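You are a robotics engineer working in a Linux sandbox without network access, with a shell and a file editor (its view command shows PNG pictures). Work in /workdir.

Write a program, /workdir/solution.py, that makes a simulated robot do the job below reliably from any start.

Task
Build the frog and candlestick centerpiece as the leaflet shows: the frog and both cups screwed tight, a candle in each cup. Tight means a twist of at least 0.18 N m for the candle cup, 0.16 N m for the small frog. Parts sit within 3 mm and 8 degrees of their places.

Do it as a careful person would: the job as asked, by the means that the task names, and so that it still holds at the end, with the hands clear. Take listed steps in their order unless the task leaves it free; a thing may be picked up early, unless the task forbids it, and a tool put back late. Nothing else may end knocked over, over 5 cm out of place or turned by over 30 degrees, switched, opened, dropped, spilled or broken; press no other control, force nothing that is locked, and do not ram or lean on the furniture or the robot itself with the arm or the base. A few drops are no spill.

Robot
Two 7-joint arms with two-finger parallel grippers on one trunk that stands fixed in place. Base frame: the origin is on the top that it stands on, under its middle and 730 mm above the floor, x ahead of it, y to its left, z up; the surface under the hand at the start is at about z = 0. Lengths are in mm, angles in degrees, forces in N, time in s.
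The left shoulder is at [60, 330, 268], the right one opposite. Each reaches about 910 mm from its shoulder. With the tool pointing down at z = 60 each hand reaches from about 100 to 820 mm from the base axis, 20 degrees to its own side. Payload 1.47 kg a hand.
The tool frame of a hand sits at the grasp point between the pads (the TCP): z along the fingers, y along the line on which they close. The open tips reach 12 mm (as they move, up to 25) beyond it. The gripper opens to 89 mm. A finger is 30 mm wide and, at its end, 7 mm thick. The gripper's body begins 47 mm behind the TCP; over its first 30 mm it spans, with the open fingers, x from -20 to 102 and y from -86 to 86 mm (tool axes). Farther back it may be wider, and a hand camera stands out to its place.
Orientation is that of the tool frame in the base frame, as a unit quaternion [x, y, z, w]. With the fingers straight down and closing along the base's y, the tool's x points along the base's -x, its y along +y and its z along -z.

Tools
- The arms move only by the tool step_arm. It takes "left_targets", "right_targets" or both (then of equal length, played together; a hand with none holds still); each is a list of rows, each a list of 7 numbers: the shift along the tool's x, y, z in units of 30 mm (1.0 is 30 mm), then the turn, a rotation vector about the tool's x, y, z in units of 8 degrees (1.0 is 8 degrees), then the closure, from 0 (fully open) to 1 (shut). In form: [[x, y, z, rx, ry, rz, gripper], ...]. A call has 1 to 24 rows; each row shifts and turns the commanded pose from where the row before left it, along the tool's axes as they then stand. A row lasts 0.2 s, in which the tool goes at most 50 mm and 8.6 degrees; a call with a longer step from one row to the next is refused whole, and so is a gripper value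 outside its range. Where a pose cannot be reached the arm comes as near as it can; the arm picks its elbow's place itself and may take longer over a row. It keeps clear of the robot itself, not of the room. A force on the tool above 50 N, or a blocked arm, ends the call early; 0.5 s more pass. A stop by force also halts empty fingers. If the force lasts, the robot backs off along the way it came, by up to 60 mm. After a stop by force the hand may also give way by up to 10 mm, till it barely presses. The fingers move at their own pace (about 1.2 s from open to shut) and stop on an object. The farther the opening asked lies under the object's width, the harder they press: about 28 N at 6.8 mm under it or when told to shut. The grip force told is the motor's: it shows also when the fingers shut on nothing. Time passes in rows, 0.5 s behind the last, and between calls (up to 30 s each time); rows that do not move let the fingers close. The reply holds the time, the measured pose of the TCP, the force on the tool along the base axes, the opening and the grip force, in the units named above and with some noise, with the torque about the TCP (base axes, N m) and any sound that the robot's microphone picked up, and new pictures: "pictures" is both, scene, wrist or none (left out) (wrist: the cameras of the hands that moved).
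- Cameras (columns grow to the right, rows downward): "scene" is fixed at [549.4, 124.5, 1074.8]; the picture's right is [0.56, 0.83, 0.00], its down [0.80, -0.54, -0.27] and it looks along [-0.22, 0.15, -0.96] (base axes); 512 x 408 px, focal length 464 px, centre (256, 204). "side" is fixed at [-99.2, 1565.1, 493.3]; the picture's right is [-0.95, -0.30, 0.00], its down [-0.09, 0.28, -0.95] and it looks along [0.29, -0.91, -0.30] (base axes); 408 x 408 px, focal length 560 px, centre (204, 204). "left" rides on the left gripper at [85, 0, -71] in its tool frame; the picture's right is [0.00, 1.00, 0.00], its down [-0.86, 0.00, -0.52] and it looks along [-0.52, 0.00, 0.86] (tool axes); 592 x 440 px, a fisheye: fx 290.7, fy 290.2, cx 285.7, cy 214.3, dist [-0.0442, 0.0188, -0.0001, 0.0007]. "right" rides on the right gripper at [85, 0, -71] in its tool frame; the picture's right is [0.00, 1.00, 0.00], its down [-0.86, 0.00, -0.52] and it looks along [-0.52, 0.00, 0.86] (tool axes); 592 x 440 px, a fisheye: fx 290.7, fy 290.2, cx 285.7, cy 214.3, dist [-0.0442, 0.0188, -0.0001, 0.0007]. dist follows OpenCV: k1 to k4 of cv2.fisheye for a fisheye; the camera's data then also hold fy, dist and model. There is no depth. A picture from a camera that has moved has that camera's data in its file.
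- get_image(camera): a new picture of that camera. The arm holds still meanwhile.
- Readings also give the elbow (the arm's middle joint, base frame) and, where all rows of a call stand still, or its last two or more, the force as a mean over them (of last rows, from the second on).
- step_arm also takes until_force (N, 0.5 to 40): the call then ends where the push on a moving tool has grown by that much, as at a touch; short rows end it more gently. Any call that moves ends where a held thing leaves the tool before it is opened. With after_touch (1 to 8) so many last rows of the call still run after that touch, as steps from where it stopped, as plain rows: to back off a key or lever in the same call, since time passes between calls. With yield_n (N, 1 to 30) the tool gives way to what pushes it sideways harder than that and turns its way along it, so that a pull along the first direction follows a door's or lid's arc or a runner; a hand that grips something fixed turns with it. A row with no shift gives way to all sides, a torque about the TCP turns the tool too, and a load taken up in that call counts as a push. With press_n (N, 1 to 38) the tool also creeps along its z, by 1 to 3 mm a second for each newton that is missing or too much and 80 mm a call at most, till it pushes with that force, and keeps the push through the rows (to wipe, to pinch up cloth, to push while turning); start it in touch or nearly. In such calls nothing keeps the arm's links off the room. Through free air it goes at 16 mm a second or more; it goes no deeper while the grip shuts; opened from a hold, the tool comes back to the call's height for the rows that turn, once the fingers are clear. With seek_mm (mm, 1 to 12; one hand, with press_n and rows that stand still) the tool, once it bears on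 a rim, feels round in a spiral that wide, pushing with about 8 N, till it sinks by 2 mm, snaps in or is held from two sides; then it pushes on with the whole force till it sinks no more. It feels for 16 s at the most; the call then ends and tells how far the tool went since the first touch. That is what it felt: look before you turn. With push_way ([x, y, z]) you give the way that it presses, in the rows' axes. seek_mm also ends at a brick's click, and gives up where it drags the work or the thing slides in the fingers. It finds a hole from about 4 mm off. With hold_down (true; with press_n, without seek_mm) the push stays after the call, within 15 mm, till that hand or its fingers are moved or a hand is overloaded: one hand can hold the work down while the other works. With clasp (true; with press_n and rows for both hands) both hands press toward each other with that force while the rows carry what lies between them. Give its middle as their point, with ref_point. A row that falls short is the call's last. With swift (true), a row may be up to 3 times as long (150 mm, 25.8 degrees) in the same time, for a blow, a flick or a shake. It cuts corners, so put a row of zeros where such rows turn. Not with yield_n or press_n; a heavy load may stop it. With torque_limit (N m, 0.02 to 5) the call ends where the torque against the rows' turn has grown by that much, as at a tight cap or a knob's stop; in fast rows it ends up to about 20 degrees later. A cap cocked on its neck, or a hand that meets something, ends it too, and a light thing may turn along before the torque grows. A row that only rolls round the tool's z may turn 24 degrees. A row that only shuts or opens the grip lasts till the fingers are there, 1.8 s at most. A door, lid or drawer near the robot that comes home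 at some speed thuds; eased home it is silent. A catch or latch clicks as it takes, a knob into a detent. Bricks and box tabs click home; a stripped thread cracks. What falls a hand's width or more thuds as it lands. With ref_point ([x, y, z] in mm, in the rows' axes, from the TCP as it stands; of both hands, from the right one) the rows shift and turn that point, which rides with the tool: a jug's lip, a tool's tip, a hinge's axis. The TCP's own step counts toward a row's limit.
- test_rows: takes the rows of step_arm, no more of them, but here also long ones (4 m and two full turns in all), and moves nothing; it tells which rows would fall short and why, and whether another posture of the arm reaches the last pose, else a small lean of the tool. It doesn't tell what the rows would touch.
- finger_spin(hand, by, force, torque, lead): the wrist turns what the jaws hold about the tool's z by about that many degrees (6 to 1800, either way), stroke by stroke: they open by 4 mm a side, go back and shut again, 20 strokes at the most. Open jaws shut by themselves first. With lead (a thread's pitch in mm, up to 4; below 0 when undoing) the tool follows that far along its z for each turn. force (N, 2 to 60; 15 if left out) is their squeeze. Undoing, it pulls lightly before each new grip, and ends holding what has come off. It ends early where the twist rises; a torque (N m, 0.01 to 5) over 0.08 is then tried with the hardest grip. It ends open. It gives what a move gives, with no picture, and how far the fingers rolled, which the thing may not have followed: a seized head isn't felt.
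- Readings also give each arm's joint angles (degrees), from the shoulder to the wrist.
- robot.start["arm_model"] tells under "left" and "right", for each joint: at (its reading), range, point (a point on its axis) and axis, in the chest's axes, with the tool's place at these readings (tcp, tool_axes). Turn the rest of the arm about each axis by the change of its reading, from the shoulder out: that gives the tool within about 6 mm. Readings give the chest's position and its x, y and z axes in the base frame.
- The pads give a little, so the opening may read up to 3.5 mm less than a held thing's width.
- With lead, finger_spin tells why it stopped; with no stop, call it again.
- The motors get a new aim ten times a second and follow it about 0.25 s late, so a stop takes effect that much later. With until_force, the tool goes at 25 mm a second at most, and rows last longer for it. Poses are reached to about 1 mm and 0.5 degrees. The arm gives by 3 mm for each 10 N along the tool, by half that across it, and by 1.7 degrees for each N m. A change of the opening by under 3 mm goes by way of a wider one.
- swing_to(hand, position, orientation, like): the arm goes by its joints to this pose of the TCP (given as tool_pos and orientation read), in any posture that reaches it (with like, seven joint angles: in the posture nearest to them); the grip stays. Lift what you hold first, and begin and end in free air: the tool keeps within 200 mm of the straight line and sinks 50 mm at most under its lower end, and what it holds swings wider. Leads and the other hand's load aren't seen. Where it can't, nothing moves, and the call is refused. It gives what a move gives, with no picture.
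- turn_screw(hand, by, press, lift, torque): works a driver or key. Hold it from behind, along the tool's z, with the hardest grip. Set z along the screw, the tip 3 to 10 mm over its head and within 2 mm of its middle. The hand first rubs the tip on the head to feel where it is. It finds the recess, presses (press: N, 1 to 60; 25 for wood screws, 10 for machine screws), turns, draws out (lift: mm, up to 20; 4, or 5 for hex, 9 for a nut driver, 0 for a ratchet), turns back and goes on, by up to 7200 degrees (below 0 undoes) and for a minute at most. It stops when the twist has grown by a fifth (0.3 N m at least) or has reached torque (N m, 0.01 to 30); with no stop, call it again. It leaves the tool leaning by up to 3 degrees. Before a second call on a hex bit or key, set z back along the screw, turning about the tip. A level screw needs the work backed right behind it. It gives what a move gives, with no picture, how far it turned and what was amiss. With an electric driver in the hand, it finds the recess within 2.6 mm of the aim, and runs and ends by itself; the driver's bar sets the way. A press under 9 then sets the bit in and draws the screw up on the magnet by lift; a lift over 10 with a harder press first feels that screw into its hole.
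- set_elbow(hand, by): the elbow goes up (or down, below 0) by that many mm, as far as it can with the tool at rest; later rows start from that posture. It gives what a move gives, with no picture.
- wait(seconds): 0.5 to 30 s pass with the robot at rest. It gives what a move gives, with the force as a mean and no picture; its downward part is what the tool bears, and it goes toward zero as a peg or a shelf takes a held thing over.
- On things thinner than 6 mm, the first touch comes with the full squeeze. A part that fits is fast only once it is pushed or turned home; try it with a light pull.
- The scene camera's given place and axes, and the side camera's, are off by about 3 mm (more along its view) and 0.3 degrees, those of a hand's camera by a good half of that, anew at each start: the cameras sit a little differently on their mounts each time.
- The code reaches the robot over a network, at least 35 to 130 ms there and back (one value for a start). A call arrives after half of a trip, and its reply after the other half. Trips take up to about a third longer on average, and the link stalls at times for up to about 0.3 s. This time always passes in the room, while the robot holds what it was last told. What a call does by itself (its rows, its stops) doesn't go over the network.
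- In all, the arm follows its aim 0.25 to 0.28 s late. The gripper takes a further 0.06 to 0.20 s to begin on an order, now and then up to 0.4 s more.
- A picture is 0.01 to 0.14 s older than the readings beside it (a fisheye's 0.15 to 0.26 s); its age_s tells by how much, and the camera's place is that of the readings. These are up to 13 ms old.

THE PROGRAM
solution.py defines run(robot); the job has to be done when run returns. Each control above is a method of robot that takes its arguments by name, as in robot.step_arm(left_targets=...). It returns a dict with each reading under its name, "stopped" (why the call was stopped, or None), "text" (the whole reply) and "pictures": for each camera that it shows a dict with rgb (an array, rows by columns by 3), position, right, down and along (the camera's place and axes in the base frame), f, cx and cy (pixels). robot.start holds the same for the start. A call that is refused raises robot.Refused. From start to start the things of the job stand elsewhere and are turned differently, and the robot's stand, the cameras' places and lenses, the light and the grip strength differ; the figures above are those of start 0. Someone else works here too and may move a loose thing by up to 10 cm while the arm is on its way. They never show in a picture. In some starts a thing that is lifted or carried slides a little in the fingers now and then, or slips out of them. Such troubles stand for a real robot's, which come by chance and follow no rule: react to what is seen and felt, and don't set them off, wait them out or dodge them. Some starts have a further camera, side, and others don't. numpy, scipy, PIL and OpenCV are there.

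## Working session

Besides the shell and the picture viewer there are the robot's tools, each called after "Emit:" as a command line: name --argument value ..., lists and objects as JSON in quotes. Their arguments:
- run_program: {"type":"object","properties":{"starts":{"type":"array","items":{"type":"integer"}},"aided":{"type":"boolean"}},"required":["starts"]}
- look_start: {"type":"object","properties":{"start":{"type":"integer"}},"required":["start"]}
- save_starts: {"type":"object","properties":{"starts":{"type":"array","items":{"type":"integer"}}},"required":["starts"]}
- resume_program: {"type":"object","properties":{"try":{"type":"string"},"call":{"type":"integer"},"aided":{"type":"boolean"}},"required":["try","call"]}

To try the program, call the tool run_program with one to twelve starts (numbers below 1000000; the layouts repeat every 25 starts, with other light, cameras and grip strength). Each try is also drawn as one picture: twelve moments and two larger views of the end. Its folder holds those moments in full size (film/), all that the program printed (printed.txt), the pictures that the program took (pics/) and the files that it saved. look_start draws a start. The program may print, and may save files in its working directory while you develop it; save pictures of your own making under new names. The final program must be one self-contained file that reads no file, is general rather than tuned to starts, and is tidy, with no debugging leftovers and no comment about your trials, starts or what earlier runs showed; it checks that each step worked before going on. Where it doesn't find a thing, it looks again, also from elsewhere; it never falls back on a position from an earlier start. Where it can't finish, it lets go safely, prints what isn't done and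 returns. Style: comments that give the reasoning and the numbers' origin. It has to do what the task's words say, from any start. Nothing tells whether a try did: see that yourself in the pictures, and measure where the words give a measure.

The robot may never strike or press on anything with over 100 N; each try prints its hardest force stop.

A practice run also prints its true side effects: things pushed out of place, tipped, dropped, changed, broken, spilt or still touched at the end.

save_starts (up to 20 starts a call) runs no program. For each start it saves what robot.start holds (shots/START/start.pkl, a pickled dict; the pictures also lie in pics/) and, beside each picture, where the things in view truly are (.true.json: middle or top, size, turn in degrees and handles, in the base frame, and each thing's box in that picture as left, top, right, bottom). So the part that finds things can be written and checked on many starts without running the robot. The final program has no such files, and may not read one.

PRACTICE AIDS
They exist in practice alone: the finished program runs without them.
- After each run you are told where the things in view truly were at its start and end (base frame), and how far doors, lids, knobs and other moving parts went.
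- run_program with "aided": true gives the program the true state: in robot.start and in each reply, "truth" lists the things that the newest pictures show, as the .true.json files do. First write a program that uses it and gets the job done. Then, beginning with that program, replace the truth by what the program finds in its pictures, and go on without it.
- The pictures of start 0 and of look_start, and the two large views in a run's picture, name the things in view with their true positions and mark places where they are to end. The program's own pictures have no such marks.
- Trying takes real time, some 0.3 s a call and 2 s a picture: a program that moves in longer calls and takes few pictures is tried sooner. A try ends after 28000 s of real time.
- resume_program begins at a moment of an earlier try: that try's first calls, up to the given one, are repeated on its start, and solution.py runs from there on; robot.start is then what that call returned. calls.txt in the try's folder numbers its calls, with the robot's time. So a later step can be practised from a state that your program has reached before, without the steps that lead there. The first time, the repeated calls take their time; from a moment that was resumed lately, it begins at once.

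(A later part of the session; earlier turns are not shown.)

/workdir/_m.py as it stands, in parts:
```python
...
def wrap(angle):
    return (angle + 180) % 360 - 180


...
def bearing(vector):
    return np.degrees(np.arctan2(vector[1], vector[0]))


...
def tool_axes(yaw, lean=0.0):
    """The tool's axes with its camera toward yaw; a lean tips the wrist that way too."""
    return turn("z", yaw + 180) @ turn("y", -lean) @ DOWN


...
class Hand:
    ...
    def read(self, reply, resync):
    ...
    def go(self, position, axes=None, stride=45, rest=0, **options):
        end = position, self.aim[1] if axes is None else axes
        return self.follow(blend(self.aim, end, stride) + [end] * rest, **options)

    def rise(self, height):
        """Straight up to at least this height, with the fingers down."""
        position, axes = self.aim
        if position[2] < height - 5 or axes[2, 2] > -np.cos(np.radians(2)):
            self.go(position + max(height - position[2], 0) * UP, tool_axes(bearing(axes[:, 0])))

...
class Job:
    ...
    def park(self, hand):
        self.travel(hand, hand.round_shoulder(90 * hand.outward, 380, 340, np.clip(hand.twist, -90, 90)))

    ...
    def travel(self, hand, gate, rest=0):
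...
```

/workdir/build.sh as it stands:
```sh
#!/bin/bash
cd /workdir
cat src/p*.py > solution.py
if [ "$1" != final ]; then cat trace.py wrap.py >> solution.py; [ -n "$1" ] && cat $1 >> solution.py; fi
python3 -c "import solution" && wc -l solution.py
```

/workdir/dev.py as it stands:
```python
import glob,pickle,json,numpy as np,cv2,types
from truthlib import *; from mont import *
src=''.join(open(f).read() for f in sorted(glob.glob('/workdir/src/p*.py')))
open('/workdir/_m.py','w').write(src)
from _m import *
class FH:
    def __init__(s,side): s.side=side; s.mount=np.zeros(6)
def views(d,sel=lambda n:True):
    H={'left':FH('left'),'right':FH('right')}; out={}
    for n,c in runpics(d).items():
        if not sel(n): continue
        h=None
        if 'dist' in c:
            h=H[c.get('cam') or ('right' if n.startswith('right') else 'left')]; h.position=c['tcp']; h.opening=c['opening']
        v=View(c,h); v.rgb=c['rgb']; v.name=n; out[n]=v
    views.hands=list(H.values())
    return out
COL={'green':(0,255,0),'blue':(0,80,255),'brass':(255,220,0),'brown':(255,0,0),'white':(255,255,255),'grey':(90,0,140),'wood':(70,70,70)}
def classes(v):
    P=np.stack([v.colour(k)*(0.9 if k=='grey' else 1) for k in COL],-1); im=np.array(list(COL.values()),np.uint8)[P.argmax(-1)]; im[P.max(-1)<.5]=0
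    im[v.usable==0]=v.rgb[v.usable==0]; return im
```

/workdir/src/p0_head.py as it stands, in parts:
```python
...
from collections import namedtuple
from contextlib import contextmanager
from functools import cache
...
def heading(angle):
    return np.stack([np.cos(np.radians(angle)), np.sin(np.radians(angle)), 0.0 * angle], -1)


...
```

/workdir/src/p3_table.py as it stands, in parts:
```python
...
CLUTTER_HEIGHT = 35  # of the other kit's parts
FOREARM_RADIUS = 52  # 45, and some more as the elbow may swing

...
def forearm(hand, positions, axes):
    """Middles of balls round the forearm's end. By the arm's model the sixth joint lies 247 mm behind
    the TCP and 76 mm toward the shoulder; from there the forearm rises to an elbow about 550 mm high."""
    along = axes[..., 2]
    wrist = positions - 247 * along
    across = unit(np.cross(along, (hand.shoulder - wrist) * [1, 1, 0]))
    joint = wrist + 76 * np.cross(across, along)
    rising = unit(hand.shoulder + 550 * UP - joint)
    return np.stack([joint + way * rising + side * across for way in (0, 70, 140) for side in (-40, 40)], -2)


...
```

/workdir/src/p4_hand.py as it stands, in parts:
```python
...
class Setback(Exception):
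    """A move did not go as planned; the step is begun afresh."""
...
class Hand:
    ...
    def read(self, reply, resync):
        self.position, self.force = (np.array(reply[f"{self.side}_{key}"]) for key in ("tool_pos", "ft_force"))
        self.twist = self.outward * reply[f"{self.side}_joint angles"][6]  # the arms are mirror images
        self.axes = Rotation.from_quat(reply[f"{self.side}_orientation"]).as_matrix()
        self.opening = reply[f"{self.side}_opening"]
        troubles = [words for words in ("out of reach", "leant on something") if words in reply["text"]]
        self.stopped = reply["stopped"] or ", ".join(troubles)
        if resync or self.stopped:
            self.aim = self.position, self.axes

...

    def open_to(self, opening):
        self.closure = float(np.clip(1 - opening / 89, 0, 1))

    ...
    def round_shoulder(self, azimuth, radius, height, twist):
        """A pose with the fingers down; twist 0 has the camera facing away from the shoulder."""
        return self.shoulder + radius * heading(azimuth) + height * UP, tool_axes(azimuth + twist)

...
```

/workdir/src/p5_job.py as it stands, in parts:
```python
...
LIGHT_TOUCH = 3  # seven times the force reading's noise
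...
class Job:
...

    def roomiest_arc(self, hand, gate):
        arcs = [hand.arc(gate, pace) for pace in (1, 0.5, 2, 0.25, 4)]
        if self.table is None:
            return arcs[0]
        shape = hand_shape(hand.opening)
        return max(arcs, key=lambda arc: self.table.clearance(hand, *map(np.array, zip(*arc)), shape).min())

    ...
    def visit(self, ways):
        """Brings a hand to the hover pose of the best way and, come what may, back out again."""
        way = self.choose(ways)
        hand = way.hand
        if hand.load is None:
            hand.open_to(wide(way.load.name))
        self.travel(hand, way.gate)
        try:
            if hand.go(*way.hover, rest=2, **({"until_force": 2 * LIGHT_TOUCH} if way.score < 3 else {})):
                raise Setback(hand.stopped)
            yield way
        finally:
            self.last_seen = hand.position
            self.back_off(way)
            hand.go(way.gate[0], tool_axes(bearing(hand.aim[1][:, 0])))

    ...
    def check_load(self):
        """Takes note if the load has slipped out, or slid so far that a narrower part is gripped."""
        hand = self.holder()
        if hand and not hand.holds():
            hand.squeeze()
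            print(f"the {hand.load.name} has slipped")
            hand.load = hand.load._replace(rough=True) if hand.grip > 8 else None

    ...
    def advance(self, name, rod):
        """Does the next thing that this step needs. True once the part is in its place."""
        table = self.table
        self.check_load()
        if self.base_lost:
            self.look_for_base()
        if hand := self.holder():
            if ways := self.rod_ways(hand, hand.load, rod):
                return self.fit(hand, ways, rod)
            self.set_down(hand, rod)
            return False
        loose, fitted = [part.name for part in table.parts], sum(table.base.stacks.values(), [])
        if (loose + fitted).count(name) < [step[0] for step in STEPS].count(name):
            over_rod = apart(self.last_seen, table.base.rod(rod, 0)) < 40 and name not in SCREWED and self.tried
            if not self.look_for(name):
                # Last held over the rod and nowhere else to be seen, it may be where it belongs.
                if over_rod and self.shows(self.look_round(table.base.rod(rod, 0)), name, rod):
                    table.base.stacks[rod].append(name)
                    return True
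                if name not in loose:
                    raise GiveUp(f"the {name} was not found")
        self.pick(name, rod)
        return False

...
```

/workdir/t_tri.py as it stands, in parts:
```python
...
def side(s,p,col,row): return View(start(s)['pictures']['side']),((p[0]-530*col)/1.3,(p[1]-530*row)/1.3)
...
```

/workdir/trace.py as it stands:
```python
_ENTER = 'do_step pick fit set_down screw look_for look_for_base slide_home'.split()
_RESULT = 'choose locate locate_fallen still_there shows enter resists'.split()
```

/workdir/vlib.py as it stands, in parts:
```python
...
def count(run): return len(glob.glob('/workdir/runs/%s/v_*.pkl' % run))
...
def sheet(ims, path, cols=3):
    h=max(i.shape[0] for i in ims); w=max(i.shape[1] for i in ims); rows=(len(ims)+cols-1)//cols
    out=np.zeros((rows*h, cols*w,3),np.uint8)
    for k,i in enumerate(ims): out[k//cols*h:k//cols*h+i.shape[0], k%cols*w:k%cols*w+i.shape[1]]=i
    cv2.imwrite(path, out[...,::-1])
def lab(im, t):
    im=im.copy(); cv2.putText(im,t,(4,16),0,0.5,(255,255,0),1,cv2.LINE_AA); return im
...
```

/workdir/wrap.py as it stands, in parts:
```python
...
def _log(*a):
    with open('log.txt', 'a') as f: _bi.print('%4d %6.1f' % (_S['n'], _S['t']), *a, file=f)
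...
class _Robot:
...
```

```bash
cd /workdir; grep -l set_elbow *.py old -r | head; awk '$1>=399 && $1<=415' runs/025_start29/log.txt | sed 's/  */ /g; s/F \[[^]]*\] T[-0-9.]* //' | cut -c1-140; cat > exp_elbow.py <<'E'
def _exp(robot):
    job = Job(robot); hand = job.hands[1]
    for h in job.hands: h.rise(340)
    for h in job.hands: job.park(h)
    def show(tag):
        r = robot.wait(seconds=0.5); _log('STATE', tag, np.array(r['right_tool_pos']), 'q', np.array(r['right_joint angles']).round(), 'elbow', np.array(r['right_elbow']).round())
    def elbow(by):
        r = robot.set_elbow(hand='right', by=by); hand.read(r, True); show('set_elbow %d' % by)
    def to(x, y, z, twist):
        p = np.array([x, y, z], float); job.travel(hand, (p, tool_axes(bearing(p - hand.shoulder) + twist))); show('to')
    def down(z):
        p = hand.aim[0].copy(); hand.go(np.array([p[0], p[1], z])); show('down'); hand.go(p); show('up')
    to(334, -227, 270, 0); to(134, -3, 270, 0); down(70); to(330, -437, 270, 0); show('a')
    elbow(300); to(390, -56, 270, 0); to(330, -437, 270, 0); to(212, -146, 270, 0); down(70); elbow(300); down(70)
    to(134, -3, 270, 0); elbow(300); down(70); elbow(300); to(330, -437, 270, 0)
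    elbow(-150); to(430, -200, 270, 0); elbow(300); elbow(-300); to(300, -330, 270, 0); elbow(500); elbow(500)
    to(134, -3, 270, 100); down(70); to(330, -437, 270, 110); elbow(300)
def run(robot):
    try: _exp(_Robot(robot))
    except Exception: _log(_tb.format_exc()); raise
E
./build.sh exp_elbow.py
```

```text
 399 762.2 r step n=1 [ 332.4 -229.1 270.1] op 63.9 0.2 q [ 15 -10] 
 399 762.2 = shows (pic84) drip pan tall -> True
 399 762.2 = track pic84 True Base([ 333.7 -334.1] 90.99) 0.68 ['three-rod base [334.0, -334.0, 90.0] yaw -89.0 tilt 0']
 399 762.2 >> do_step round foot short (real 1577)
 399 762.2 >> pick round foot short 
 400 762.2 = choose [478] -> Way(11.7 right goal [125.7 -7.7 26.4] yaw 28 lean 10)
 401 767.9 r step n=7 [134.7 -2.4 268.4] op 63.9 0.1 q [45 22] 
 402 770.0 r step n=7 [134.1 -3.9 81.5] op 63.9 0.1 q [70 24] 
 403 770.0 = locate pic85 Part(round foot [130.1 -5.4] 0.89) -> True
 404 773.0 r step n=2 until_force=3 [129.1 -8.2 31.3] op 63.9 0.0 q [74 47] 
 405 774.1 r step n=1 until_force=6 [125.4 -8.5 27.4] op 63.9 0.0 q [72 49] 
 406 775.0 r step n=1 until_force=6 [126.2 -6.3 27.8] op 63.9 0.1 q [71 50] 
 407 775.8 r step n=1 until_force=6 [126.1 -7.9 26.3] op 63.9 0.1 q [71 50] 
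 408 775.8 = still_there pic86 Part(round foot [130.2 -5.7] 0.89) -> True
 409 778.0 r step n=1 [126.1 -7.8 27.1] op 49.6 27.0 q [72 49] 
 409 778.0 mounts [-0.62 0.67 0.41 0.01 -0.04 0.06] [ 1.23 -0.29 -0.9 -0. -0.08 -0.01]
 410 779.1 r step n=1 [125.4 -8.1 30.4] op 49.6 27.4 q [74 48] 
 411 780.6 r step n=3 [133.2 -3.1 81.9] op 49.6 27.6 q [112 54] 
 412 782.3 r step n=5 [134.2 -3.9 269.4] op 49.6 27.6 q [142 71] 
 412 782.3 >> fit right[round foot [ 9.2 0. 25.9] 10.0] [27] short 
 413 782.3 = choose [27] -> Way(12.5 right goal [ 331.3 -437.4 98.2] yaw -22 lean 10)
 414 786.7 r step n=13 [ 330.3 -437.2 269.5] op 49.6 27.5 q [133 53] 
 415 788.1 r step n=4 [ 328.5 -436.4 227.3] op 49.6 26.7 q [123 53] 
1721 solution.py
```

Emit:
run_program --starts '[4]' --aided true

```text
start 4: the program crashed; ended at 93 s after 58 calls; force stops 0; side effects: none; picture: runs/026_start4/film.png
truly, at the start (base frame, mm): three-rod base middle [334.0, -336.0, 90.0], turned -89.0 degrees; round foot middle [130.0, -5.0, 9.0], turned 34.0 degrees; ball bead middle [215.0, -627.0, 15.0], turned -162.0 degrees; vase spindle middle [451.0, -380.0, 26.0], turned -111.0 degrees; spacer ring middle [235.0, -328.0, 5.0], turned -92.0 degrees; spool spindle middle [430.0, -178.0, 15.0], turned -25.0 degrees; drip pan middle [440.0, -722.0, 6.0], turned -178.0 degrees; finial foot middle [118.0, -554.0, 9.0], turned 174.0 degrees; tapered stem middle [330.0, 67.0, 11.0], turned 144.0 degrees; finial collar middle [216.0, 9.0, 5.0], turned -143.0 degrees; finial ball middle [116.0, -439.0, 25.0], turned -158.0 degrees; round foot middle [200.0, -540.0, 9.0], turned -59.0 degrees; vase spindle middle [425.0, -271.0, 26.0], turned -120.0 degrees; ball bead middle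 [391.0, -55.0, 15.0], turned 107.0 degrees; drip pan middle [209.0, -151.0, 6.0], turned 43.0 degrees; short candle middle [409.0, -569.0, 44.0], turned -60.0 degrees
truly, at the end (base frame, mm): three-rod base middle [334.0, -336.0, 90.0], turned -89.0 degrees; round foot middle [130.0, -5.0, 9.0], turned 34.0 degrees; ball bead middle [215.0, -627.0, 15.0], turned -162.0 degrees; vase spindle middle [451.0, -380.0, 26.0], turned -111.0 degrees; spacer ring middle [235.0, -328.0, 5.0], turned -92.0 degrees; spool spindle middle [430.0, -178.0, 15.0], turned -25.0 degrees; drip pan middle [440.0, -722.0, 6.0], turned -178.0 degrees; finial foot middle [118.0, -554.0, 9.0], turned 174.0 degrees; tapered stem middle [330.0, 67.0, 11.0], turned 144.0 degrees; finial collar middle [216.0, 9.0, 5.0], turned -143.0 degrees; finial ball middle [116.0, -439.0, 25.0], turned -158.0 degrees; round foot middle [200.0, -540.0, 9.0], turned -59.0 degrees; vase spindle middle [425.0, -271.0, 26.0], turned -120.0 degrees; ball bead middle [391.0, -55.0, 15.0], turned 107.0 degrees; drip pan middle [209.0, -151.0, 6.0], turned 43.0 degrees; short candle middle [409.0, -569.0, 44.0], turned -60.0 degrees
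Traceback (most recent call last):
  File "solution.py", line 1720, in run
    try: _exp(_Robot(robot))
         ~~~~^^^^^^^^^^^^^^^
  File "solution.py", line 1717, in _exp
    elbow(-150); to(430, -200, 270, 0); elbow(300); elbow(-300); to(300, -330, 270, 0); elbow(500); elbow(500)
                                                                                        ~~~~~^^^^^
  File "solution.py", line 1709, in elbow
    r = robot.set_elbow(hand='right', by=by); hand.read(r, True); show('set_elbow %d' % by)
  File "solution.py", line 1647, in call
    r = getattr(s.r, name)(**k); _S['n'] += 1; _S['t'] = r.get('time_s', _S['t'])
Refused: 500 is not a number from -400 to 400
```

```bash
cd /workdir; grep -E "STATE|set_|Error|stopp|reach" runs/026_start4/log.txt | sed 's/  */ /g; s/F \[[^]]*\] T[-0-9.]* //' | cut -c1-260
```

```text
 8 17.0 STATE to [ 334. -225.7 270. ] q [ -5. -40. 20. 142. 13. 76. -13.] elbow [ -84. -298. 525.]
 10 20.2 STATE to [134.2 -4.2 268.8] q [ 24. -40. 42. 135. 26. 78. -25.] elbow [-100. -362. 518.]
 12 22.8 STATE down [135.1 -4.4 69.6] q [ 13. -19. 68. 155. 31. 36. -23.] elbow [ -27. -300. 549.]
 14 25.4 STATE up [131.8 -4.7 269.5] q [ 24. -41. 42. 135. 26. 79. -25.] elbow [-100. -360. 516.]
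 16 30.6 STATE to [ 332.3 -437.3 270.5] q [-28. -37. 5. 142. 4. 75. -3.] elbow [ -58. -265. 536.]
 17 31.6 STATE a [ 332.3 -437.3 270.5] q [-28. -37. 5. 142. 4. 75. -3.] elbow [ -58. -265. 536.]
 18 32.5 r set_ by=300 [ 332.3 -437.3 270.5] op 88.8 0.0 q [ 5 -3] ['right hand out of reach, approached as far as the arm can: row 1']
 19 33.5 STATE set_elbow 300 [ 332.3 -437.3 270.5] q [-28. -37. 5. 142. 4. 75. -3.] elbow [ -58. -265. 536.]
 21 37.9 STATE to [386.5 -55. 269.3] q [ 0. -12. 37. 120. 8. 70. -6.] elbow [ 38. -299. 563.]
 23 42.3 STATE to [ 328.2 -436.7 269.2] q [-29. -38. 6. 143. 4. 75. -4.] elbow [ -57. -261. 529.]
 25 46.1 STATE to [ 210.7 -145.3 268.7] q [ 12. -56. 26. 148. 21. 86. -25.] elbow [-158. -355. 468.]
 27 48.7 STATE down [ 210.1 -148.3 68.9] q [ 16. -38. 44. 172. 39. 44. -27.] elbow [ -96. -336. 524.]
 29 52.0 STATE up [ 209.9 -145.7 267.2] q [ 13. -56. 26. 148. 21. 86. -25.] elbow [-158. -353. 470.]
 30 53.2 r set_ by=300 [ 210.2 -145.6 267.1] op 88.8 0.1 q [ 11 -10] ['right hand out of reach, approached as far as the arm can: row 1']
 31 54.3 STATE set_elbow 300 [ 210.2 -145.6 267.4] q [ 35. -50. 11. 149. 9. 81. -10.] elbow [-104. -432. 496.]
 33 56.9 STATE down [ 210.1 -148.5 70. ] q [ 38. -32. 17. 174. 15. 38. -10.] elbow [ -36. -384. 544.]
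 35 59.5 STATE up [ 209.6 -145.7 268.5] q [ 35. -51. 11. 149. 9. 81. -10.] elbow [-104. -434. 492.]
 37 62.7 STATE to [135.9 -3.1 268.5] q [ 46. -31. 26. 136. 13. 73. -13.] elbow [ -33. -394. 543.]
 38 63.7 r set_ by=300 [135.9 -3.1 268.4] op 88.8 0.0 q [14 -6] ['right hand out of reach, approached as far as the arm can: row 1']
 39 64.8 STATE set_elbow 300 [135.9 -3.1 268.5] q [ 61. -28. 14. 136. 7. 72. -6.] elbow [ 4. -409. 551.]
 41 68.2 STATE down [134.5 -3.4 71.6] q [ 59. -9. 19. 156. 5. 33. -4.] elbow [ 49. -315. 564.]
 43 70.9 STATE up [133.7 -4. 270. ] q [ 60. -29. 14. 136. 7. 72. -6.] elbow [ 1. -406. 547.]
 44 71.7 r set_ by=300 [133.7 -4. 270. ] op 88.8 0.0 q [14 -6] ['right hand out of reach, approached as far as the arm can: row 1']
 45 72.8 STATE set_elbow 300 [133.7 -4. 270. ] q [ 60. -29. 14. 136. 7. 72. -6.] elbow [ 1. -406. 547.]
 47 77.2 STATE to [ 330. -436. 269.8] q [ 8. -42. -23. 142. -15. 77. 16.] elbow [ -91. -374. 518.]
 48 78.8 r set_ by=-150 [ 330.3 -435.8 269.7] op 88.8 0.2 q [-47 54] 
 49 79.9 STATE set_elbow -150 [ 330. -435.9 270.1] q [ 63. -77. -47. 137. -48. 106. 54.] elbow [ -34. -596. 370.]
 51 83.4 STATE to [ 430.1 -199.9 268.1] q [109. -58. -62. 123. -48. 93. 42.] elbow [ 181. -537. 448.]
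 52 85.2 r set_ by=300 [ 429.8 -199.8 267.1] op 88.8 0.1 q [-26 7] ['right hand out of reach, approached as far as the arm can: row 1']
 53 86.3 STATE set_elbow 300 [ 429.7 -199.8 268. ] q [ 48. -18. -26. 127. -8. 70. 7.] elbow [ 46. -381. 561.]
 54 88.6 r set_ by=-300 [ 429.8 -198.8 267.4] op 88.8 0.1 q [-48 60] 
 55 89.7 STATE set_elbow -300 [ 429.6 -199.5 268.5] q [136. -94. -48. 119. -71. 129. 60.] elbow [ 300. -509. 278.]
 57 93.0 STATE to [ 298.9 -329.8 274. ] q [ 111. -103. -33. 139. -49. 135. 80.] elbow [ 192. -596. 244.]
 r = robot.set_elbow(hand='right', by=by); hand.read(r, True); show('set_elbow %d' % by)
```

```bash
cd /workdir; cat > exp_elbow.py <<'E'
def _exp(robot):
    job = Job(robot)
    for h in job.hands: h.rise(340)
    for h in job.hands: job.park(h)
    for hand in job.hands[::-1]:
        s = hand.side; o = hand.outward; Q = {}
        def show(tag):
            r = robot.wait(seconds=0.5); Q['q'] = np.array(r[s + '_joint angles']); Q['r'] = r; _log('STATE', tag, np.array(r[s + '_tool_pos']), 'q', Q['q'].round(), 'elbow', np.array(r[s + '_elbow']).round())
        def elbow(by):
            r = robot.set_elbow(hand=s, by=by); hand.read(r, True); show('set_elbow %d' % by)
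        def to(x, y, z, twist):
            p = np.array([x, y * -o, z], float); job.travel(hand, (p, tool_axes(bearing(p - hand.shoulder) + twist))); show('to')
        def flip(like=None):
            q = Q['q']; like = like or [wrap(q[0] + 180), -q[1], wrap(q[2] + 180), *q[3:]]
            try: r = robot.swing_to(hand=s, position=Q['r'][s + '_tool_pos'], orientation=Q['r'][s + '_orientation'], like=[float(np.clip(a, -170, 170)) for a in like]); hand.read(r, True)
            except robot.Refused as e: _log('STATE refused', e)
            show('flip')
        for radius in (380, 480):
            to(60, -330 - radius, 340, 0); elbow(-40); flip(); to(330, -437, 300, 0); elbow(400); to(390, -56, 300, 0); elbow(400); to(212, -146, 300, 0); elbow(400)
            to(60, -330 - radius, 340, 0); elbow(400); flip([-90 * o, 0, 0, 90, 0, 90, 0]); elbow(400)
        job.park(hand)
def run(robot):
    try: _exp(_Robot(robot))
    except Exception: _log(_tb.format_exc()); raise
E
./build.sh exp_elbow.py
```

```text
1725 solution.py
```

Emit:
run_program --starts '[4]' --aided true

```text
start 4: the program ran to its end; ended at 170 s after 111 calls; force stops 0; side effects: none; picture: runs/027_start4/film.png
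truly, at the start (base frame, mm): three-rod base middle [334.0, -336.0, 90.0], turned -89.0 degrees; round foot middle [130.0, -5.0, 9.0], turned 34.0 degrees; ball bead middle [215.0, -627.0, 15.0], turned -162.0 degrees; vase spindle middle [451.0, -380.0, 26.0], turned -111.0 degrees; spacer ring middle [235.0, -328.0, 5.0], turned -92.0 degrees; spool spindle middle [430.0, -178.0, 15.0], turned -25.0 degrees; drip pan middle [440.0, -722.0, 6.0], turned -178.0 degrees; finial foot middle [118.0, -554.0, 9.0], turned 174.0 degrees; tapered stem middle [330.0, 67.0, 11.0], turned 144.0 degrees; finial collar middle [216.0, 9.0, 5.0], turned -143.0 degrees; finial ball middle [116.0, -439.0, 25.0], turned -158.0 degrees; round foot middle [200.0, -540.0, 9.0], turned -59.0 degrees; vase spindle middle [425.0, -271.0, 26.0], turned -120.0 degrees; ball bead middle [391.0, -55.0, 15.0], turned 107.0 degrees; drip pan middle [209.0, -151.0, 6.0], turned 43.0 degrees; short candle middle [409.0, -569.0, 44.0], turned -60.0 degrees
truly, at the end (base frame, mm): three-rod base middle [334.0, -336.0, 90.0], turned -89.0 degrees; round foot middle [130.0, -5.0, 9.0], turned 34.0 degrees; ball bead middle [215.0, -627.0, 15.0], turned -162.0 degrees; vase spindle middle [451.0, -380.0, 26.0], turned -111.0 degrees; spacer ring middle [235.0, -328.0, 5.0], turned -92.0 degrees; spool spindle middle [430.0, -178.0, 15.0], turned -25.0 degrees; drip pan middle [440.0, -722.0, 6.0], turned -178.0 degrees; finial foot middle [118.0, -554.0, 9.0], turned 174.0 degrees; tapered stem middle [330.0, 67.0, 11.0], turned 144.0 degrees; finial collar middle [216.0, 9.0, 5.0], turned -143.0 degrees; finial ball middle [116.0, -439.0, 25.0], turned -158.0 degrees; round foot middle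 [200.0, -540.0, 9.0], turned -59.0 degrees; vase spindle middle [425.0, -271.0, 26.0], turned -120.0 degrees; ball bead middle [391.0, -55.0, 15.0], turned 107.0 degrees; drip pan middle [209.0, -151.0, 6.0], turned 43.0 degrees; short candle middle [409.0, -569.0, 44.0], turned -60.0 degrees
```

```bash
cd /workdir; grep -E "STATE|swin|Error|stopp" runs/027_start4/log.txt | sed 's/  */ /g; s/F \[[^]]*\] T[-0-9.]* //' | cut -c1-200
```

```text
 7 14.3 STATE to [ 59.3 -710.1 339.9] q [-64. -21. -21. 118. -7. 82. 7.] elbow [ 20. -286. 560.]
 9 16.9 STATE set_elbow -40 [ 60. -710.3 340.2] q [-20. -36. -51. 116. -28. 89. 26.] elbow [ -93. -320. 526.]
 9 16.9 STATE refused it found no way there; nothing moved
 10 18.0 STATE flip [ 60. -710.3 340.3] q [-20. -36. -51. 116. -28. 89. 26.] elbow [ -93. -320. 526.]
 12 21.6 STATE to [ 330.3 -435.1 301.1] q [ 9. -41. -22. 137. -14. 82. 16.] elbow [ -93. -375. 519.]
 14 23.6 STATE set_elbow 400 [ 330.2 -435.1 301.1] q [ 4. -40. -18. 138. -12. 81. 13.] elbow [ -90. -358. 524.]
 16 27.5 STATE to [387. -58.9 299.4] q [ 33. -10. 6. 116. 1. 74. -1.] elbow [ 56. -325. 565.]
 18 29.4 STATE set_elbow 400 [387. -58.8 299.4] q [ 33. -10. 6. 116. 1. 74. -1.] elbow [ 56. -325. 565.]
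 20 32.0 STATE to [ 214.5 -145.6 299.9] q [ 40. -49. 6. 144. 5. 85. -6.] elbow [ -85. -445. 500.]
 22 34.0 STATE set_elbow 400 [ 214.5 -145.5 299.9] q [ 40. -49. 6. 144. 5. 85. -6.] elbow [ -85. -445. 500.]
 24 39.7 STATE to [ 61.7 -709.4 342.8] q [-26. -33. -48. 116. -24. 88. 22.] elbow [ -73. -312. 534.]
 26 42.0 STATE set_elbow 400 [ 61.6 -709.3 342.9] q [-57. -22. -26. 117. -10. 83. 9.] elbow [ 5. -287. 557.]
 27 44.3 r swin position=3 orientation=4 like=7 [ 61.9 -709.3 342.9] op 88.8 0.1 q [-49 53] 
 28 45.3 STATE flip [ 61.9 -709.2 342.8] q [ 17. -72. -49. 111. -55. 118. 53.] elbow [-183. -444. 389.]
 30 48.2 STATE set_elbow 400 [ 61.5 -709.3 342.6] q [-52. -23. -31. 117. -12. 83. 11.] elbow [ -6. -291. 554.]
 32 50.6 STATE to [ 60.4 -810.5 340.8] q [-51. 0. -39. 98. 0. 82. 0.] elbow [ 63. -383. 562.]
 34 53.6 STATE set_elbow -40 [ 60.5 -810.5 340.6] q [ -12. 33. -100. 96. 32. 90. -24.] elbow [ 196. -413. 519.]
 34 53.6 STATE refused it found no way there; nothing moved
 35 54.7 STATE flip [ 60.5 -810.5 340.6] q [ -12. 33. -100. 96. 32. 90. -24.] elbow [ 196. -413. 519.]
 37 58.9 STATE to [ 329.2 -436.8 300.2] q [ 77. 70. -136. 133. 42. 105. -50.] elbow [156. -82. 405.]
 39 61.7 STATE set_elbow 400 [ 329.2 -437. 300.8] q [ 143. 38. -168. 138. 7. 80. -8.] elbow [ -49. -237. 527.]
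 41 65.3 STATE to [389.9 -57.3 300. ] q [ 153. 21. -122. 115. 18. 77. -15.] elbow [ 9. -256. 549.]
 43 67.4 STATE set_elbow 400 [389.9 -57.2 300. ] q [ 162. 17. -129. 115. 13. 76. -11.] elbow [ 22. -272. 560.]
 45 70.0 STATE to [ 213.8 -146.1 301.1] q [ 156. 74. -143. 140. 37. 106. -51.] elbow [-176. -191. 391.]
 47 72.1 STATE set_elbow 400 [ 213.8 -146.6 300.9] q [ 172. 64. -147. 141. 30. 97. -39.] elbow [-178. -264. 434.]
 49 78.2 STATE to [ 58.4 -810.1 339. ] q [ 62. -0. -152. 98. -0. 81. -0.] elbow [ 57. -385. 561.]
 51 80.1 STATE set_elbow 400 [ 58.4 -810.1 339. ] q [ 62. -0. -152. 98. -0. 81. -0.] elbow [ 57. -385. 561.]
 52 82.5 r swin position=3 orientation=4 like=7 [ 58.2 -810.4 339.5] op 88.8 0.1 q [-63 42] 
 53 83.5 STATE flip [ 58.5 -809.6 339.4] q [ 27. -64. -63. 93. -60. 112. 42.] elbow [-142. -484. 418.]
 55 86.2 STATE set_elbow 400 [ 58.8 -810.1 338.9] q [ 5. -11. -88. 98. -11. 82. 8.] elbow [ 15. -386. 556.]
 58 91.6 STATE to [ 59.6 709.6 340.1] q [-48. -24. -34. 117. -13. 83. 12.] elbow [-12. 291. 555.]
 60 93.9 STATE set_elbow -40 [ 60. 709.4 340.1] q [-17. -39. -52. 116. -29. 90. 28.] elbow [-102. 324. 519.]
 60 93.9 STATE refused it found no way there; nothing moved
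 61 95.0 STATE flip [ 60. 709.4 340.2] q [-17. -39. -52. 116. -29. 90. 28.] elbow [-102. 324. 519.]
 63 98.7 STATE to [329.8 436.5 300.5] q [ 13. -42. -25. 137. -17. 83. 18.] elbow [-96. 388. 518.]
 65 101.1 STATE set_elbow 400 [330.4 436.1 301. ] q [-15. -38. -4. 138. -3. 80. 3.] elbow [-74. 298. 530.]
 67 104.9 STATE to [389.7 57.1 299.3] q [ 14. -11. 23. 116. 4. 74. -4.] elbow [ 46. 310. 567.]
 69 106.8 STATE set_elbow 400 [389.8 57.1 299.3] q [ 14. -11. 23. 116. 4. 74. -4.] elbow [ 46. 310. 567.]
 71 109.5 STATE to [213.6 146.5 298.2] q [ 25. -51. 16. 144. 12. 86. -16.] elbow [-123. 400. 488.]
 73 111.5 STATE set_elbow 400 [213.6 146.5 298.2] q [ 30. -50. 13. 144. 10. 86. -12.] elbow [-113. 419. 495.]
 75 117.9 STATE to [ 59.1 709.8 340.6] q [-36. -28. -42. 117. -18. 85. 17.] elbow [-43. 298. 545.]
 77 120.3 STATE set_elbow 400 [ 59.5 710.5 340.9] q [-67. -20. -19. 117. -6. 82. 6.] elbow [ 24. 290. 561.]
 78 122.2 l swin position=3 orientation=4 like=7 [ 59.4 710.8 341.3] op 88.7 0.1 q [-3 1] 
 79 123.2 STATE flip [ 59.4 710.8 341.3] q [-86. -19. -3. 117. -1. 82. 1.] elbow [ 54. 286. 562.]
 81 125.1 STATE set_elbow 400 [ 59.4 710.8 341.3] q [-86. -19. -3. 117. -1. 82. 1.] elbow [ 54. 286. 562.]
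 83 127.3 STATE to [ 57. 807.8 340.2] q [-85. -0. -5. 99. 0. 81. -0.] elbow [ 58. 382. 562.]
 85 130.9 STATE set_elbow -40 [ 57.3 808.4 340.1] q [ 11. -32. -79. 97. -31. 90. 24.] elbow [-73. 407. 522.]
 86 135.3 l swin position=3 orientation=4 like=7 [ 57.4 808.7 340.4] op 88.7 0.0 q [100 23] 
 87 136.3 STATE flip [ 57.3 808.8 340.2] q [-169. 31. 100. 97. -30. 89. 23.] elbow [-70. 410. 524.]
 89 140.5 STATE to [331.8 436.6 298.8] q [-147. 50. 143. 136. -27. 88. 30.] elbow [-89. 463. 492.]
 91 142.8 STATE set_elbow 400 [331.8 436.6 298.8] q [-175. 40. 160. 137. -12. 81. 14.] elbow [-86. 361. 524.]
 93 146.6 STATE to [389. 56.7 301.7] q [-109. 12. 152. 116. -6. 75. 5.] elbow [ 79. 352. 564.]
 95 148.5 STATE set_elbow 400 [389. 56.6 301.7] q [-109. 12. 152. 116. -6. 75. 5.] elbow [ 79. 352. 564.]
 97 151.1 STATE to [210.9 144.3 301.1] q [-100. 52. 161. 143. -15. 88. 19.] elbow [ 44. 528. 488.]
 99 153.2 STATE set_elbow 400 [210.9 144.4 301.1] q [-106. 50. 165. 143. -12. 87. 15.] elbow [ 20. 519. 490.]
 101 160.0 STATE to [ 63.1 811.5 333.4] q [-163. 42. 104. 96. -40. 95. 30.] elbow [-104. 430. 494.]
 103 162.4 STATE set_elbow 400 [ 63.1 811.7 332.9] q [-171. 8. 86. 99. -8. 81. 6.] elbow [ 26. 386. 558.]
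 104 165.6 l swin position=3 orientation=4 like=7 [ 62.7 812. 333.1] op 88.7 0.0 q [16 0] 
 105 166.7 STATE flip [ 62.9 812. 333.1] q [-106. 1. 16. 98. -0. 81. 0.] elbow [ 59. 389. 558.]
 107 168.6 STATE set_elbow 400 [ 62.9 812. 333.1] q [-106. 1. 16. 98. -0. 81. 0.] elbow [ 59. 389. 558.]
```

```bash
cd /workdir; python3 - <<'E'
def sub(f,a,b):
    s=open(f).read(); assert s.count(a)==1,(f,a,s.count(a)); open(f,'w').write(s.replace(a,b))
sub('src/p4_hand.py','''        self.twist = self.outward * reply[f"{self.side}_joint angles"][6]  # the arms are mirror images
''','''        self.joints, self.elbow = reply[f"{self.side}_joint angles"], np.array(reply[f"{self.side}_elbow"])
        self.twist = self.outward * self.joints[6]  # the arms are mirror images
''')
sub('src/p4_hand.py','''    def open_to(self, opening):''','''    def raise_elbow(self):
        """The arm picks its elbow's place itself, and move by move lets it sink to one side."""
        aim, wrist = self.aim, self.position - WRIST * self.axes[:, 2]
        if abs((self.elbow - self.shoulder) @ heading(bearing(wrist - self.shoulder) + 90)) > 40:
            self.read(self.robot.set_elbow(hand=self.side, by=400), resync=False)
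            self.aim = aim

    def open_to(self, opening):''')
sub('src/p3_table.py','''FOREARM_RADIUS = 52''','''WRIST = 247  # by the arm's model, the sixth joint lies so far behind the TCP and 76 mm inboard
FOREARM_RADIUS = 52''')
sub('src/p3_table.py','''    """Middles of balls round the forearm's end. By the arm's model the sixth joint lies 247 mm behind
    the TCP and 76 mm toward the shoulder; from there the forearm rises to an elbow about 550 mm high."""''','''    """Middles of balls round the forearm, which rises from the sixth joint to an elbow about 550 mm high."""''')
sub('src/p3_table.py','positions - 247 * along','positions - WRIST * along')
sub('src/p5_job.py','''        self.travel(hand, way.gate)
        try:
            if hand.go(*way.hover, rest=2, **({"until_force": 2 * LIGHT_TOUCH} if way.score < 3 else {})):
                raise Setback(hand.stopped)
            yield way''','''        self.travel(hand, way.gate)
        hand.raise_elbow()
        try:
            if hand.go(*way.hover, rest=2, **({"until_force": 2 * LIGHT_TOUCH} if way.score < 3 else {})):
                raise Setback(hand.stopped)
            hand.raise_elbow()
            yield way''')
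sub('src/p5_job.py','''    def roomiest_arc(self''','''    def untwist(self, hand):
        """Once the third joint has gone half round, joint limits keep the elbow low. At this pose
        the upper arm stands upright, so the first and third joints can turn back with the hand at rest."""
        pose = hand.round_shoulder(90 * hand.outward, 480, 340, 0)
        self.travel(hand, pose)
        with suppress(self.robot.Refused):
            reply = self.robot.swing_to(hand=hand.side, position=pose[0].tolist(), like=[-90, 0, 0, 98, 0, 81, 0],
                                        orientation=Rotation.from_matrix(pose[1]).as_quat().tolist())
            hand.read(reply, resync=True)

    def roomiest_arc(self''')
sub('src/p5_job.py','''        self.check_load()
        if self.base_lost:''','''        if abs(self.busy.joints[2]) > 110:
            self.untwist(self.busy)
        self.check_load()
        if self.base_lost:''')
sub('src/p0_head.py','import contextmanager','import contextmanager, suppress')
E
for s in 25 36; do awk '/>> screw/{p=1} p{print} /= resists/{p=0}' runs/025_start$s/log.txt | sed 's/  */ /g; s/F \[[^]]*\] //' | cut -c1-270; done | head -50; grep -h "= resists" runs/025*/log.txt | awk '{print $NF}' | sort | uniq -c; grep -c " fing " runs/025*/log.txt | tr '\n' ' '
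```

```text
 232 367.2 >> screw left[frog [ 1. -0.1 24.6] 0.0] 
 233 372.5 l step n=23 press_n=4 torque_limit=0.15 yield_n=2 [345.4 383.2 148.9] T0.03 op 40.5 27.0 q [ -34 -101] 
 234 373.6 l step n=8 until_force=3 [345.5 383.2 148.9] T0.01 op 40.5 26.8 q [ -34 -101] ["stopped in row 2 (left hand): the force on the tool changed by as much as was asked; the commanded pose now lies on the row's line, as far along as the tool got"]
 235 438.2 l fing by=1800 force=15 torque=0.24 lead=0.9 [342.2 382.2 146.7] T0.03 op 60.2 0.0 q [ -54 -176] ['fingers rolled: 990.0', 'strokes: 7']
 236 490.6 l fing by=1800 force=15 torque=0.24 lead=0.9 [342.1 382.4 147. ] T0.03 op 60.0 0.1 q [ 4 70] ['fingers rolled: 233.0', 'strokes: 4', 'stopped: the twist at the wrist rose to the torque asked for']
 237 492.6 l step n=1 [342.1 382.4 147.1] T0.02 op 40.5 26.0 q [ 4 70] 
 238 493.6 l step n=10 torque_limit=0.192 [342. 382.2 147.1] T-0.20 op 40.5 26.5 q [ 4 69] ['stopped in row 3 (left hand): the torque grew by the amount asked; the commanded pose is now the measured one']
 239 494.9 l step n=1 [342. 382.2 147.1] T-0.02 op 59.9 0.0 q [ 4 70] 
 239 494.9 = resists left 0.19 -> True
 556 978.8 >> screw left[candle cup [-0.1 0. 31. ] 0.0] 
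 557 984.1 l step n=23 press_n=4 torque_limit=0.15 yield_n=2 [340.7 486.8 205. ] T0.03 op 31.2 27.3 q [ -36 -101] 
 558 985.5 l step n=8 until_force=3 [340. 487.1 205.2] T0.01 op 31.2 27.2 q [ -36 -101] ["stopped in row 4 (left hand): the force on the tool changed by as much as was asked; the commanded pose now lies on the row's line, as far along as the tool got"]
 559 1049.5 l fing by=1800 force=15 torque=0.27 lead=0.9 [340.1 487.2 201.3] T0.02 op 46.8 0.0 q [ -54 -175] ['fingers rolled: 990.0', 'strokes: 7']
 560 1086.0 l fing by=1800 force=15 torque=0.27 lead=0.9 [339.3 487.7 200.7] T-0.02 op 46.8 0.1 q [-27 -54] ['fingers rolled: 265.0', 'strokes: 4', 'stopped: the twist at the wrist rose to the torque asked for']
 561 1087.4 l step n=1 [339.4 487.8 200.7] T0.06 op 31.1 27.3 q [-27 -54] 
 562 1088.4 l step n=10 torque_limit=0.216 [339.3 487.9 200.7] T-0.19 op 31.1 26.5 q [-28 -54] ['stopped in row 2 (left hand): the torque grew by the amount asked; the commanded pose is now the measured one']
 563 1089.7 l step n=1 [339.3 487.9 200.7] T-0.03 op 46.5 0.1 q [-27 -54] 
 563 1089.7 = resists left 0.22 -> True
 615 1169.9 >> screw left[candle cup [-0.6 0. 31.2] 0.0] 
 616 1175.1 l step n=23 press_n=4 torque_limit=0.15 yield_n=2 [343.9 278.6 166.5] T0.05 op 31.3 26.9 q [ -19 -110] 
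 617 1176.5 l step n=8 until_force=3 [343.9 278.6 166.5] T-0.03 op 31.3 27.1 q [ -19 -110] ["stopped in row 3 (left hand): the force on the tool changed by as much as was asked; the commanded pose now lies on the row's line, as far along as the tool got"]
 618 1240.8 l fing by=1800 force=15 torque=0.27 lead=0.9 [341.2 278.2 163.3] T-0.01 op 46.2 0.0 q [ -52 -176] ['fingers rolled: 990.0', 'strokes: 7']
 619 1276.9 l fing by=1800 force=15 torque=0.27 lead=0.9 [341.1 277.4 161.8] T0.00 op 47.0 0.0 q [-19 -46] ['fingers rolled: 234.0', 'strokes: 4', 'stopped: the twist at the wrist rose to the torque asked for']
 620 1278.4 l step n=1 [341.1 277.4 161.8] T-0.04 op 31.2 26.9 q [-19 -46] 
 621 1279.5 l step n=10 torque_limit=0.216 [341.1 277.4 161.8] T-0.17 op 31.2 27.0 q [-19 -47] ['stopped in row 2 (left hand): the torque grew by the amount asked; the commanded pose is now the measured one']
 622 1280.7 l step n=1 [341.1 277.5 161.8] T0.03 op 46.9 0.0 q [-19 -46] 
 622 1280.7 = resists left 0.22 -> True
 190 306.9 >> screw right[frog [ 0.2 2.1 25.1] 0.0] 
 191 312.1 r step n=23 press_n=4 torque_limit=0.15 yield_n=2 [ 342.6 -313.6 149. ] T0.02 op 40.7 25.4 q [33 99] 
 192 313.2 r step n=8 until_force=3 [ 342.7 -313.6 149. ] T0.00 op 40.7 25.7 q [ 33 100] ["stopped in row 2 (right hand): the force on the tool changed by as much as was asked; the commanded pose now lies on the row's line, as far along as the tool got"]
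 193 379.3 r fing by=1800 force=15 torque=0.24 lead=0.9 [ 338.6 -313.1 144.2] T0.00 op 60.4 0.2 q [ 51 176] ['fingers rolled: 990.0', 'strokes: 7']
 194 431.5 r fing by=1800 force=15 torque=0.24 lead=0.9 [ 338.1 -313.5 142.7] T-0.02 op 60.4 0.0 q [ -6 -60] ['fingers rolled: 259.0', 'strokes: 4', 'stopped: the twist at the wrist rose to the torque asked for']
 195 433.4 r step n=1 [ 338.1 -313.5 142.8] T-0.01 op 40.7 27.2 q [ -6 -60] 
 196 434.3 r step n=10 torque_limit=0.192 [ 338.1 -313.4 142.7] T-0.09 op 40.2 27.3 q [ -6 -59] ['stopped in row 2 (right hand): the torque grew by the amount asked; the commanded pose is now the measured one']
 197 435.6 r step n=1 [ 338. -313.4 142.6] T-0.01 op 60.0 0.0 q [ -6 -60] 
 197 435.6 = resists right 0.19 -> True
 524 876.6 >> screw right[candle cup [-0.1 0. 31.1] 0.0] 
 525 881.7 r step n=23 press_n=4 torque_limit=0.15 yield_n=2 [ 335.8 -207.5 205.1] T0.01 op 31.2 28.3 q [-29 137] 
 526 883.0 r step n=8 until_force=3 [ 335.8 -207.5 205.1] T-0.01 op 31.2 28.3 q [-29 137] ["stopped in row 4 (right hand): the force on the tool changed by as much as was asked; the commanded pose now lies on the row's line, as far along as the tool got"]
 527 946.2 r fing by=1800 force=15 torque=0.27 lead=0.9 [ 334.9 -207.8 201.9] T0.00 op 46.8 0.0 q [ 41 174] ['fingers rolled: 980.0', 'strokes: 6']
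 528 992.3 r fing by=1800 force=15 torque=0.27 lead=0.9 [ 334.7 -207.8 200.7] T0.01 op 46.8 0.0 q [ 9 19] ['fingers rolled: 285.0', 'strokes: 5', 'stopped: the twist at the wrist rose to the torque asked for']
 529 993.6 r step n=1 [ 334.7 -207.8 200.7] T0.01 op 31.2 27.4 q [ 9 19] 
 530 994.5 r step n=10 torque_limit=0.216 [ 334.5 -207.8 200.7] T-0.25 op 31.2 28.0 q [ 9 20] ['stopped in row 2 (right hand): the torque grew by the amount asked; the commanded pose is now the measured one']
 531 995.7 r step n=1 [ 334.5 -207.8 200.7] T0.03 op 46.6 0.0 q [ 9 20] 
 531 995.7 = resists right 0.22 -> True
 560 1034.7 >> screw right[candle cup [ 0.2 0. 30.4] 0.0] 
 561 1039.9 r step n=23 press_n=4 torque_limit=0.15 yield_n=2 [ 338.4 -417.3 165.6] T0.03 op 31.3 27.6 q [ 6 117] 
 562 1041.0 r step n=8 until_force=3 [ 338.3 -417.3 165.6] T-0.03 op 31.3 27.4 q [ 6 117] ["stopped in row 3 (right hand): the force on the tool changed by as much as was asked; the commanded pose now lies on the row's line, as far along as the tool got"]
 563 1105.7 r fing by=1800 force=15 torque=0.27 lead=0.9 [ 334.3 -416.6 164.6] T0.00 op 45.5 0.0 q [ 52 175] ['fingers rolled: 990.0', 'strokes: 7']
 564 1151.1 r fing by=1800 force=15 torque=0.27 lead=0.9 [ 335.5 -417.6 163.2] T0.03 op 46.0 0.1 q [ 5 -10] ['fingers rolled: 234.0', 'strokes: 5', 'stopped: the twist at the wrist rose to the torque asked for']
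     36 True
runs/025_start25/log.txt:6 runs/025_start26/log.txt:6 runs/025_start27/log.txt:6 runs/025_start28/log.txt:6 runs/025_start29/log.txt:6 runs/025_start30/log.txt:6 runs/025_start31/log.txt:6 runs/025_start32/log.txt:6 runs/025_start33/log.txt:6 runs/025_start34/log.txt:6 runs/025_start35/log.txt:6 runs/025_start36/log.txt:6 
```

```bash
cd /workdir; cat > t_end.py <<'E'
from vlib import *
import sys
ims=[]
for d in sorted(glob.glob('runs/%s_*'%sys.argv[1]), key=lambda d:int(d.split('start')[1])):
    im=cv2.imread(sorted(glob.glob(d+'/film/*'))[-1])[...,::-1]
    g=cv2.GaussianBlur(im.astype(np.float32),(0,0),1.5); m=((g[...,1]>1.25*g[...,0])&(g[...,1]>1.4*g[...,2])).astype(np.uint8)
    dark=cv2.blur((g.max(2)<70).astype(np.float32),(61,61)); s=cv2.blur(m.astype(np.float32),(15,15))*(dark+0.02)
    y,x=np.unravel_index(s.argmax(),s.shape); P=np.pad(im,((70,70),(70,70),(0,0)))[y:y+140,x:x+140]
    ims.append(lab(cv2.resize(P,None,fx=3,fy=3,interpolation=cv2.INTER_CUBIC),d[5:]))
sheet(ims,'view/s.png',4)
E
python3 t_end.py 025; ls runs/025_start25/pics | head -3;  ls runs/025_start25/pics | wc -l
```

```text
000_left.json
000_left.png
000_right.json
266
```

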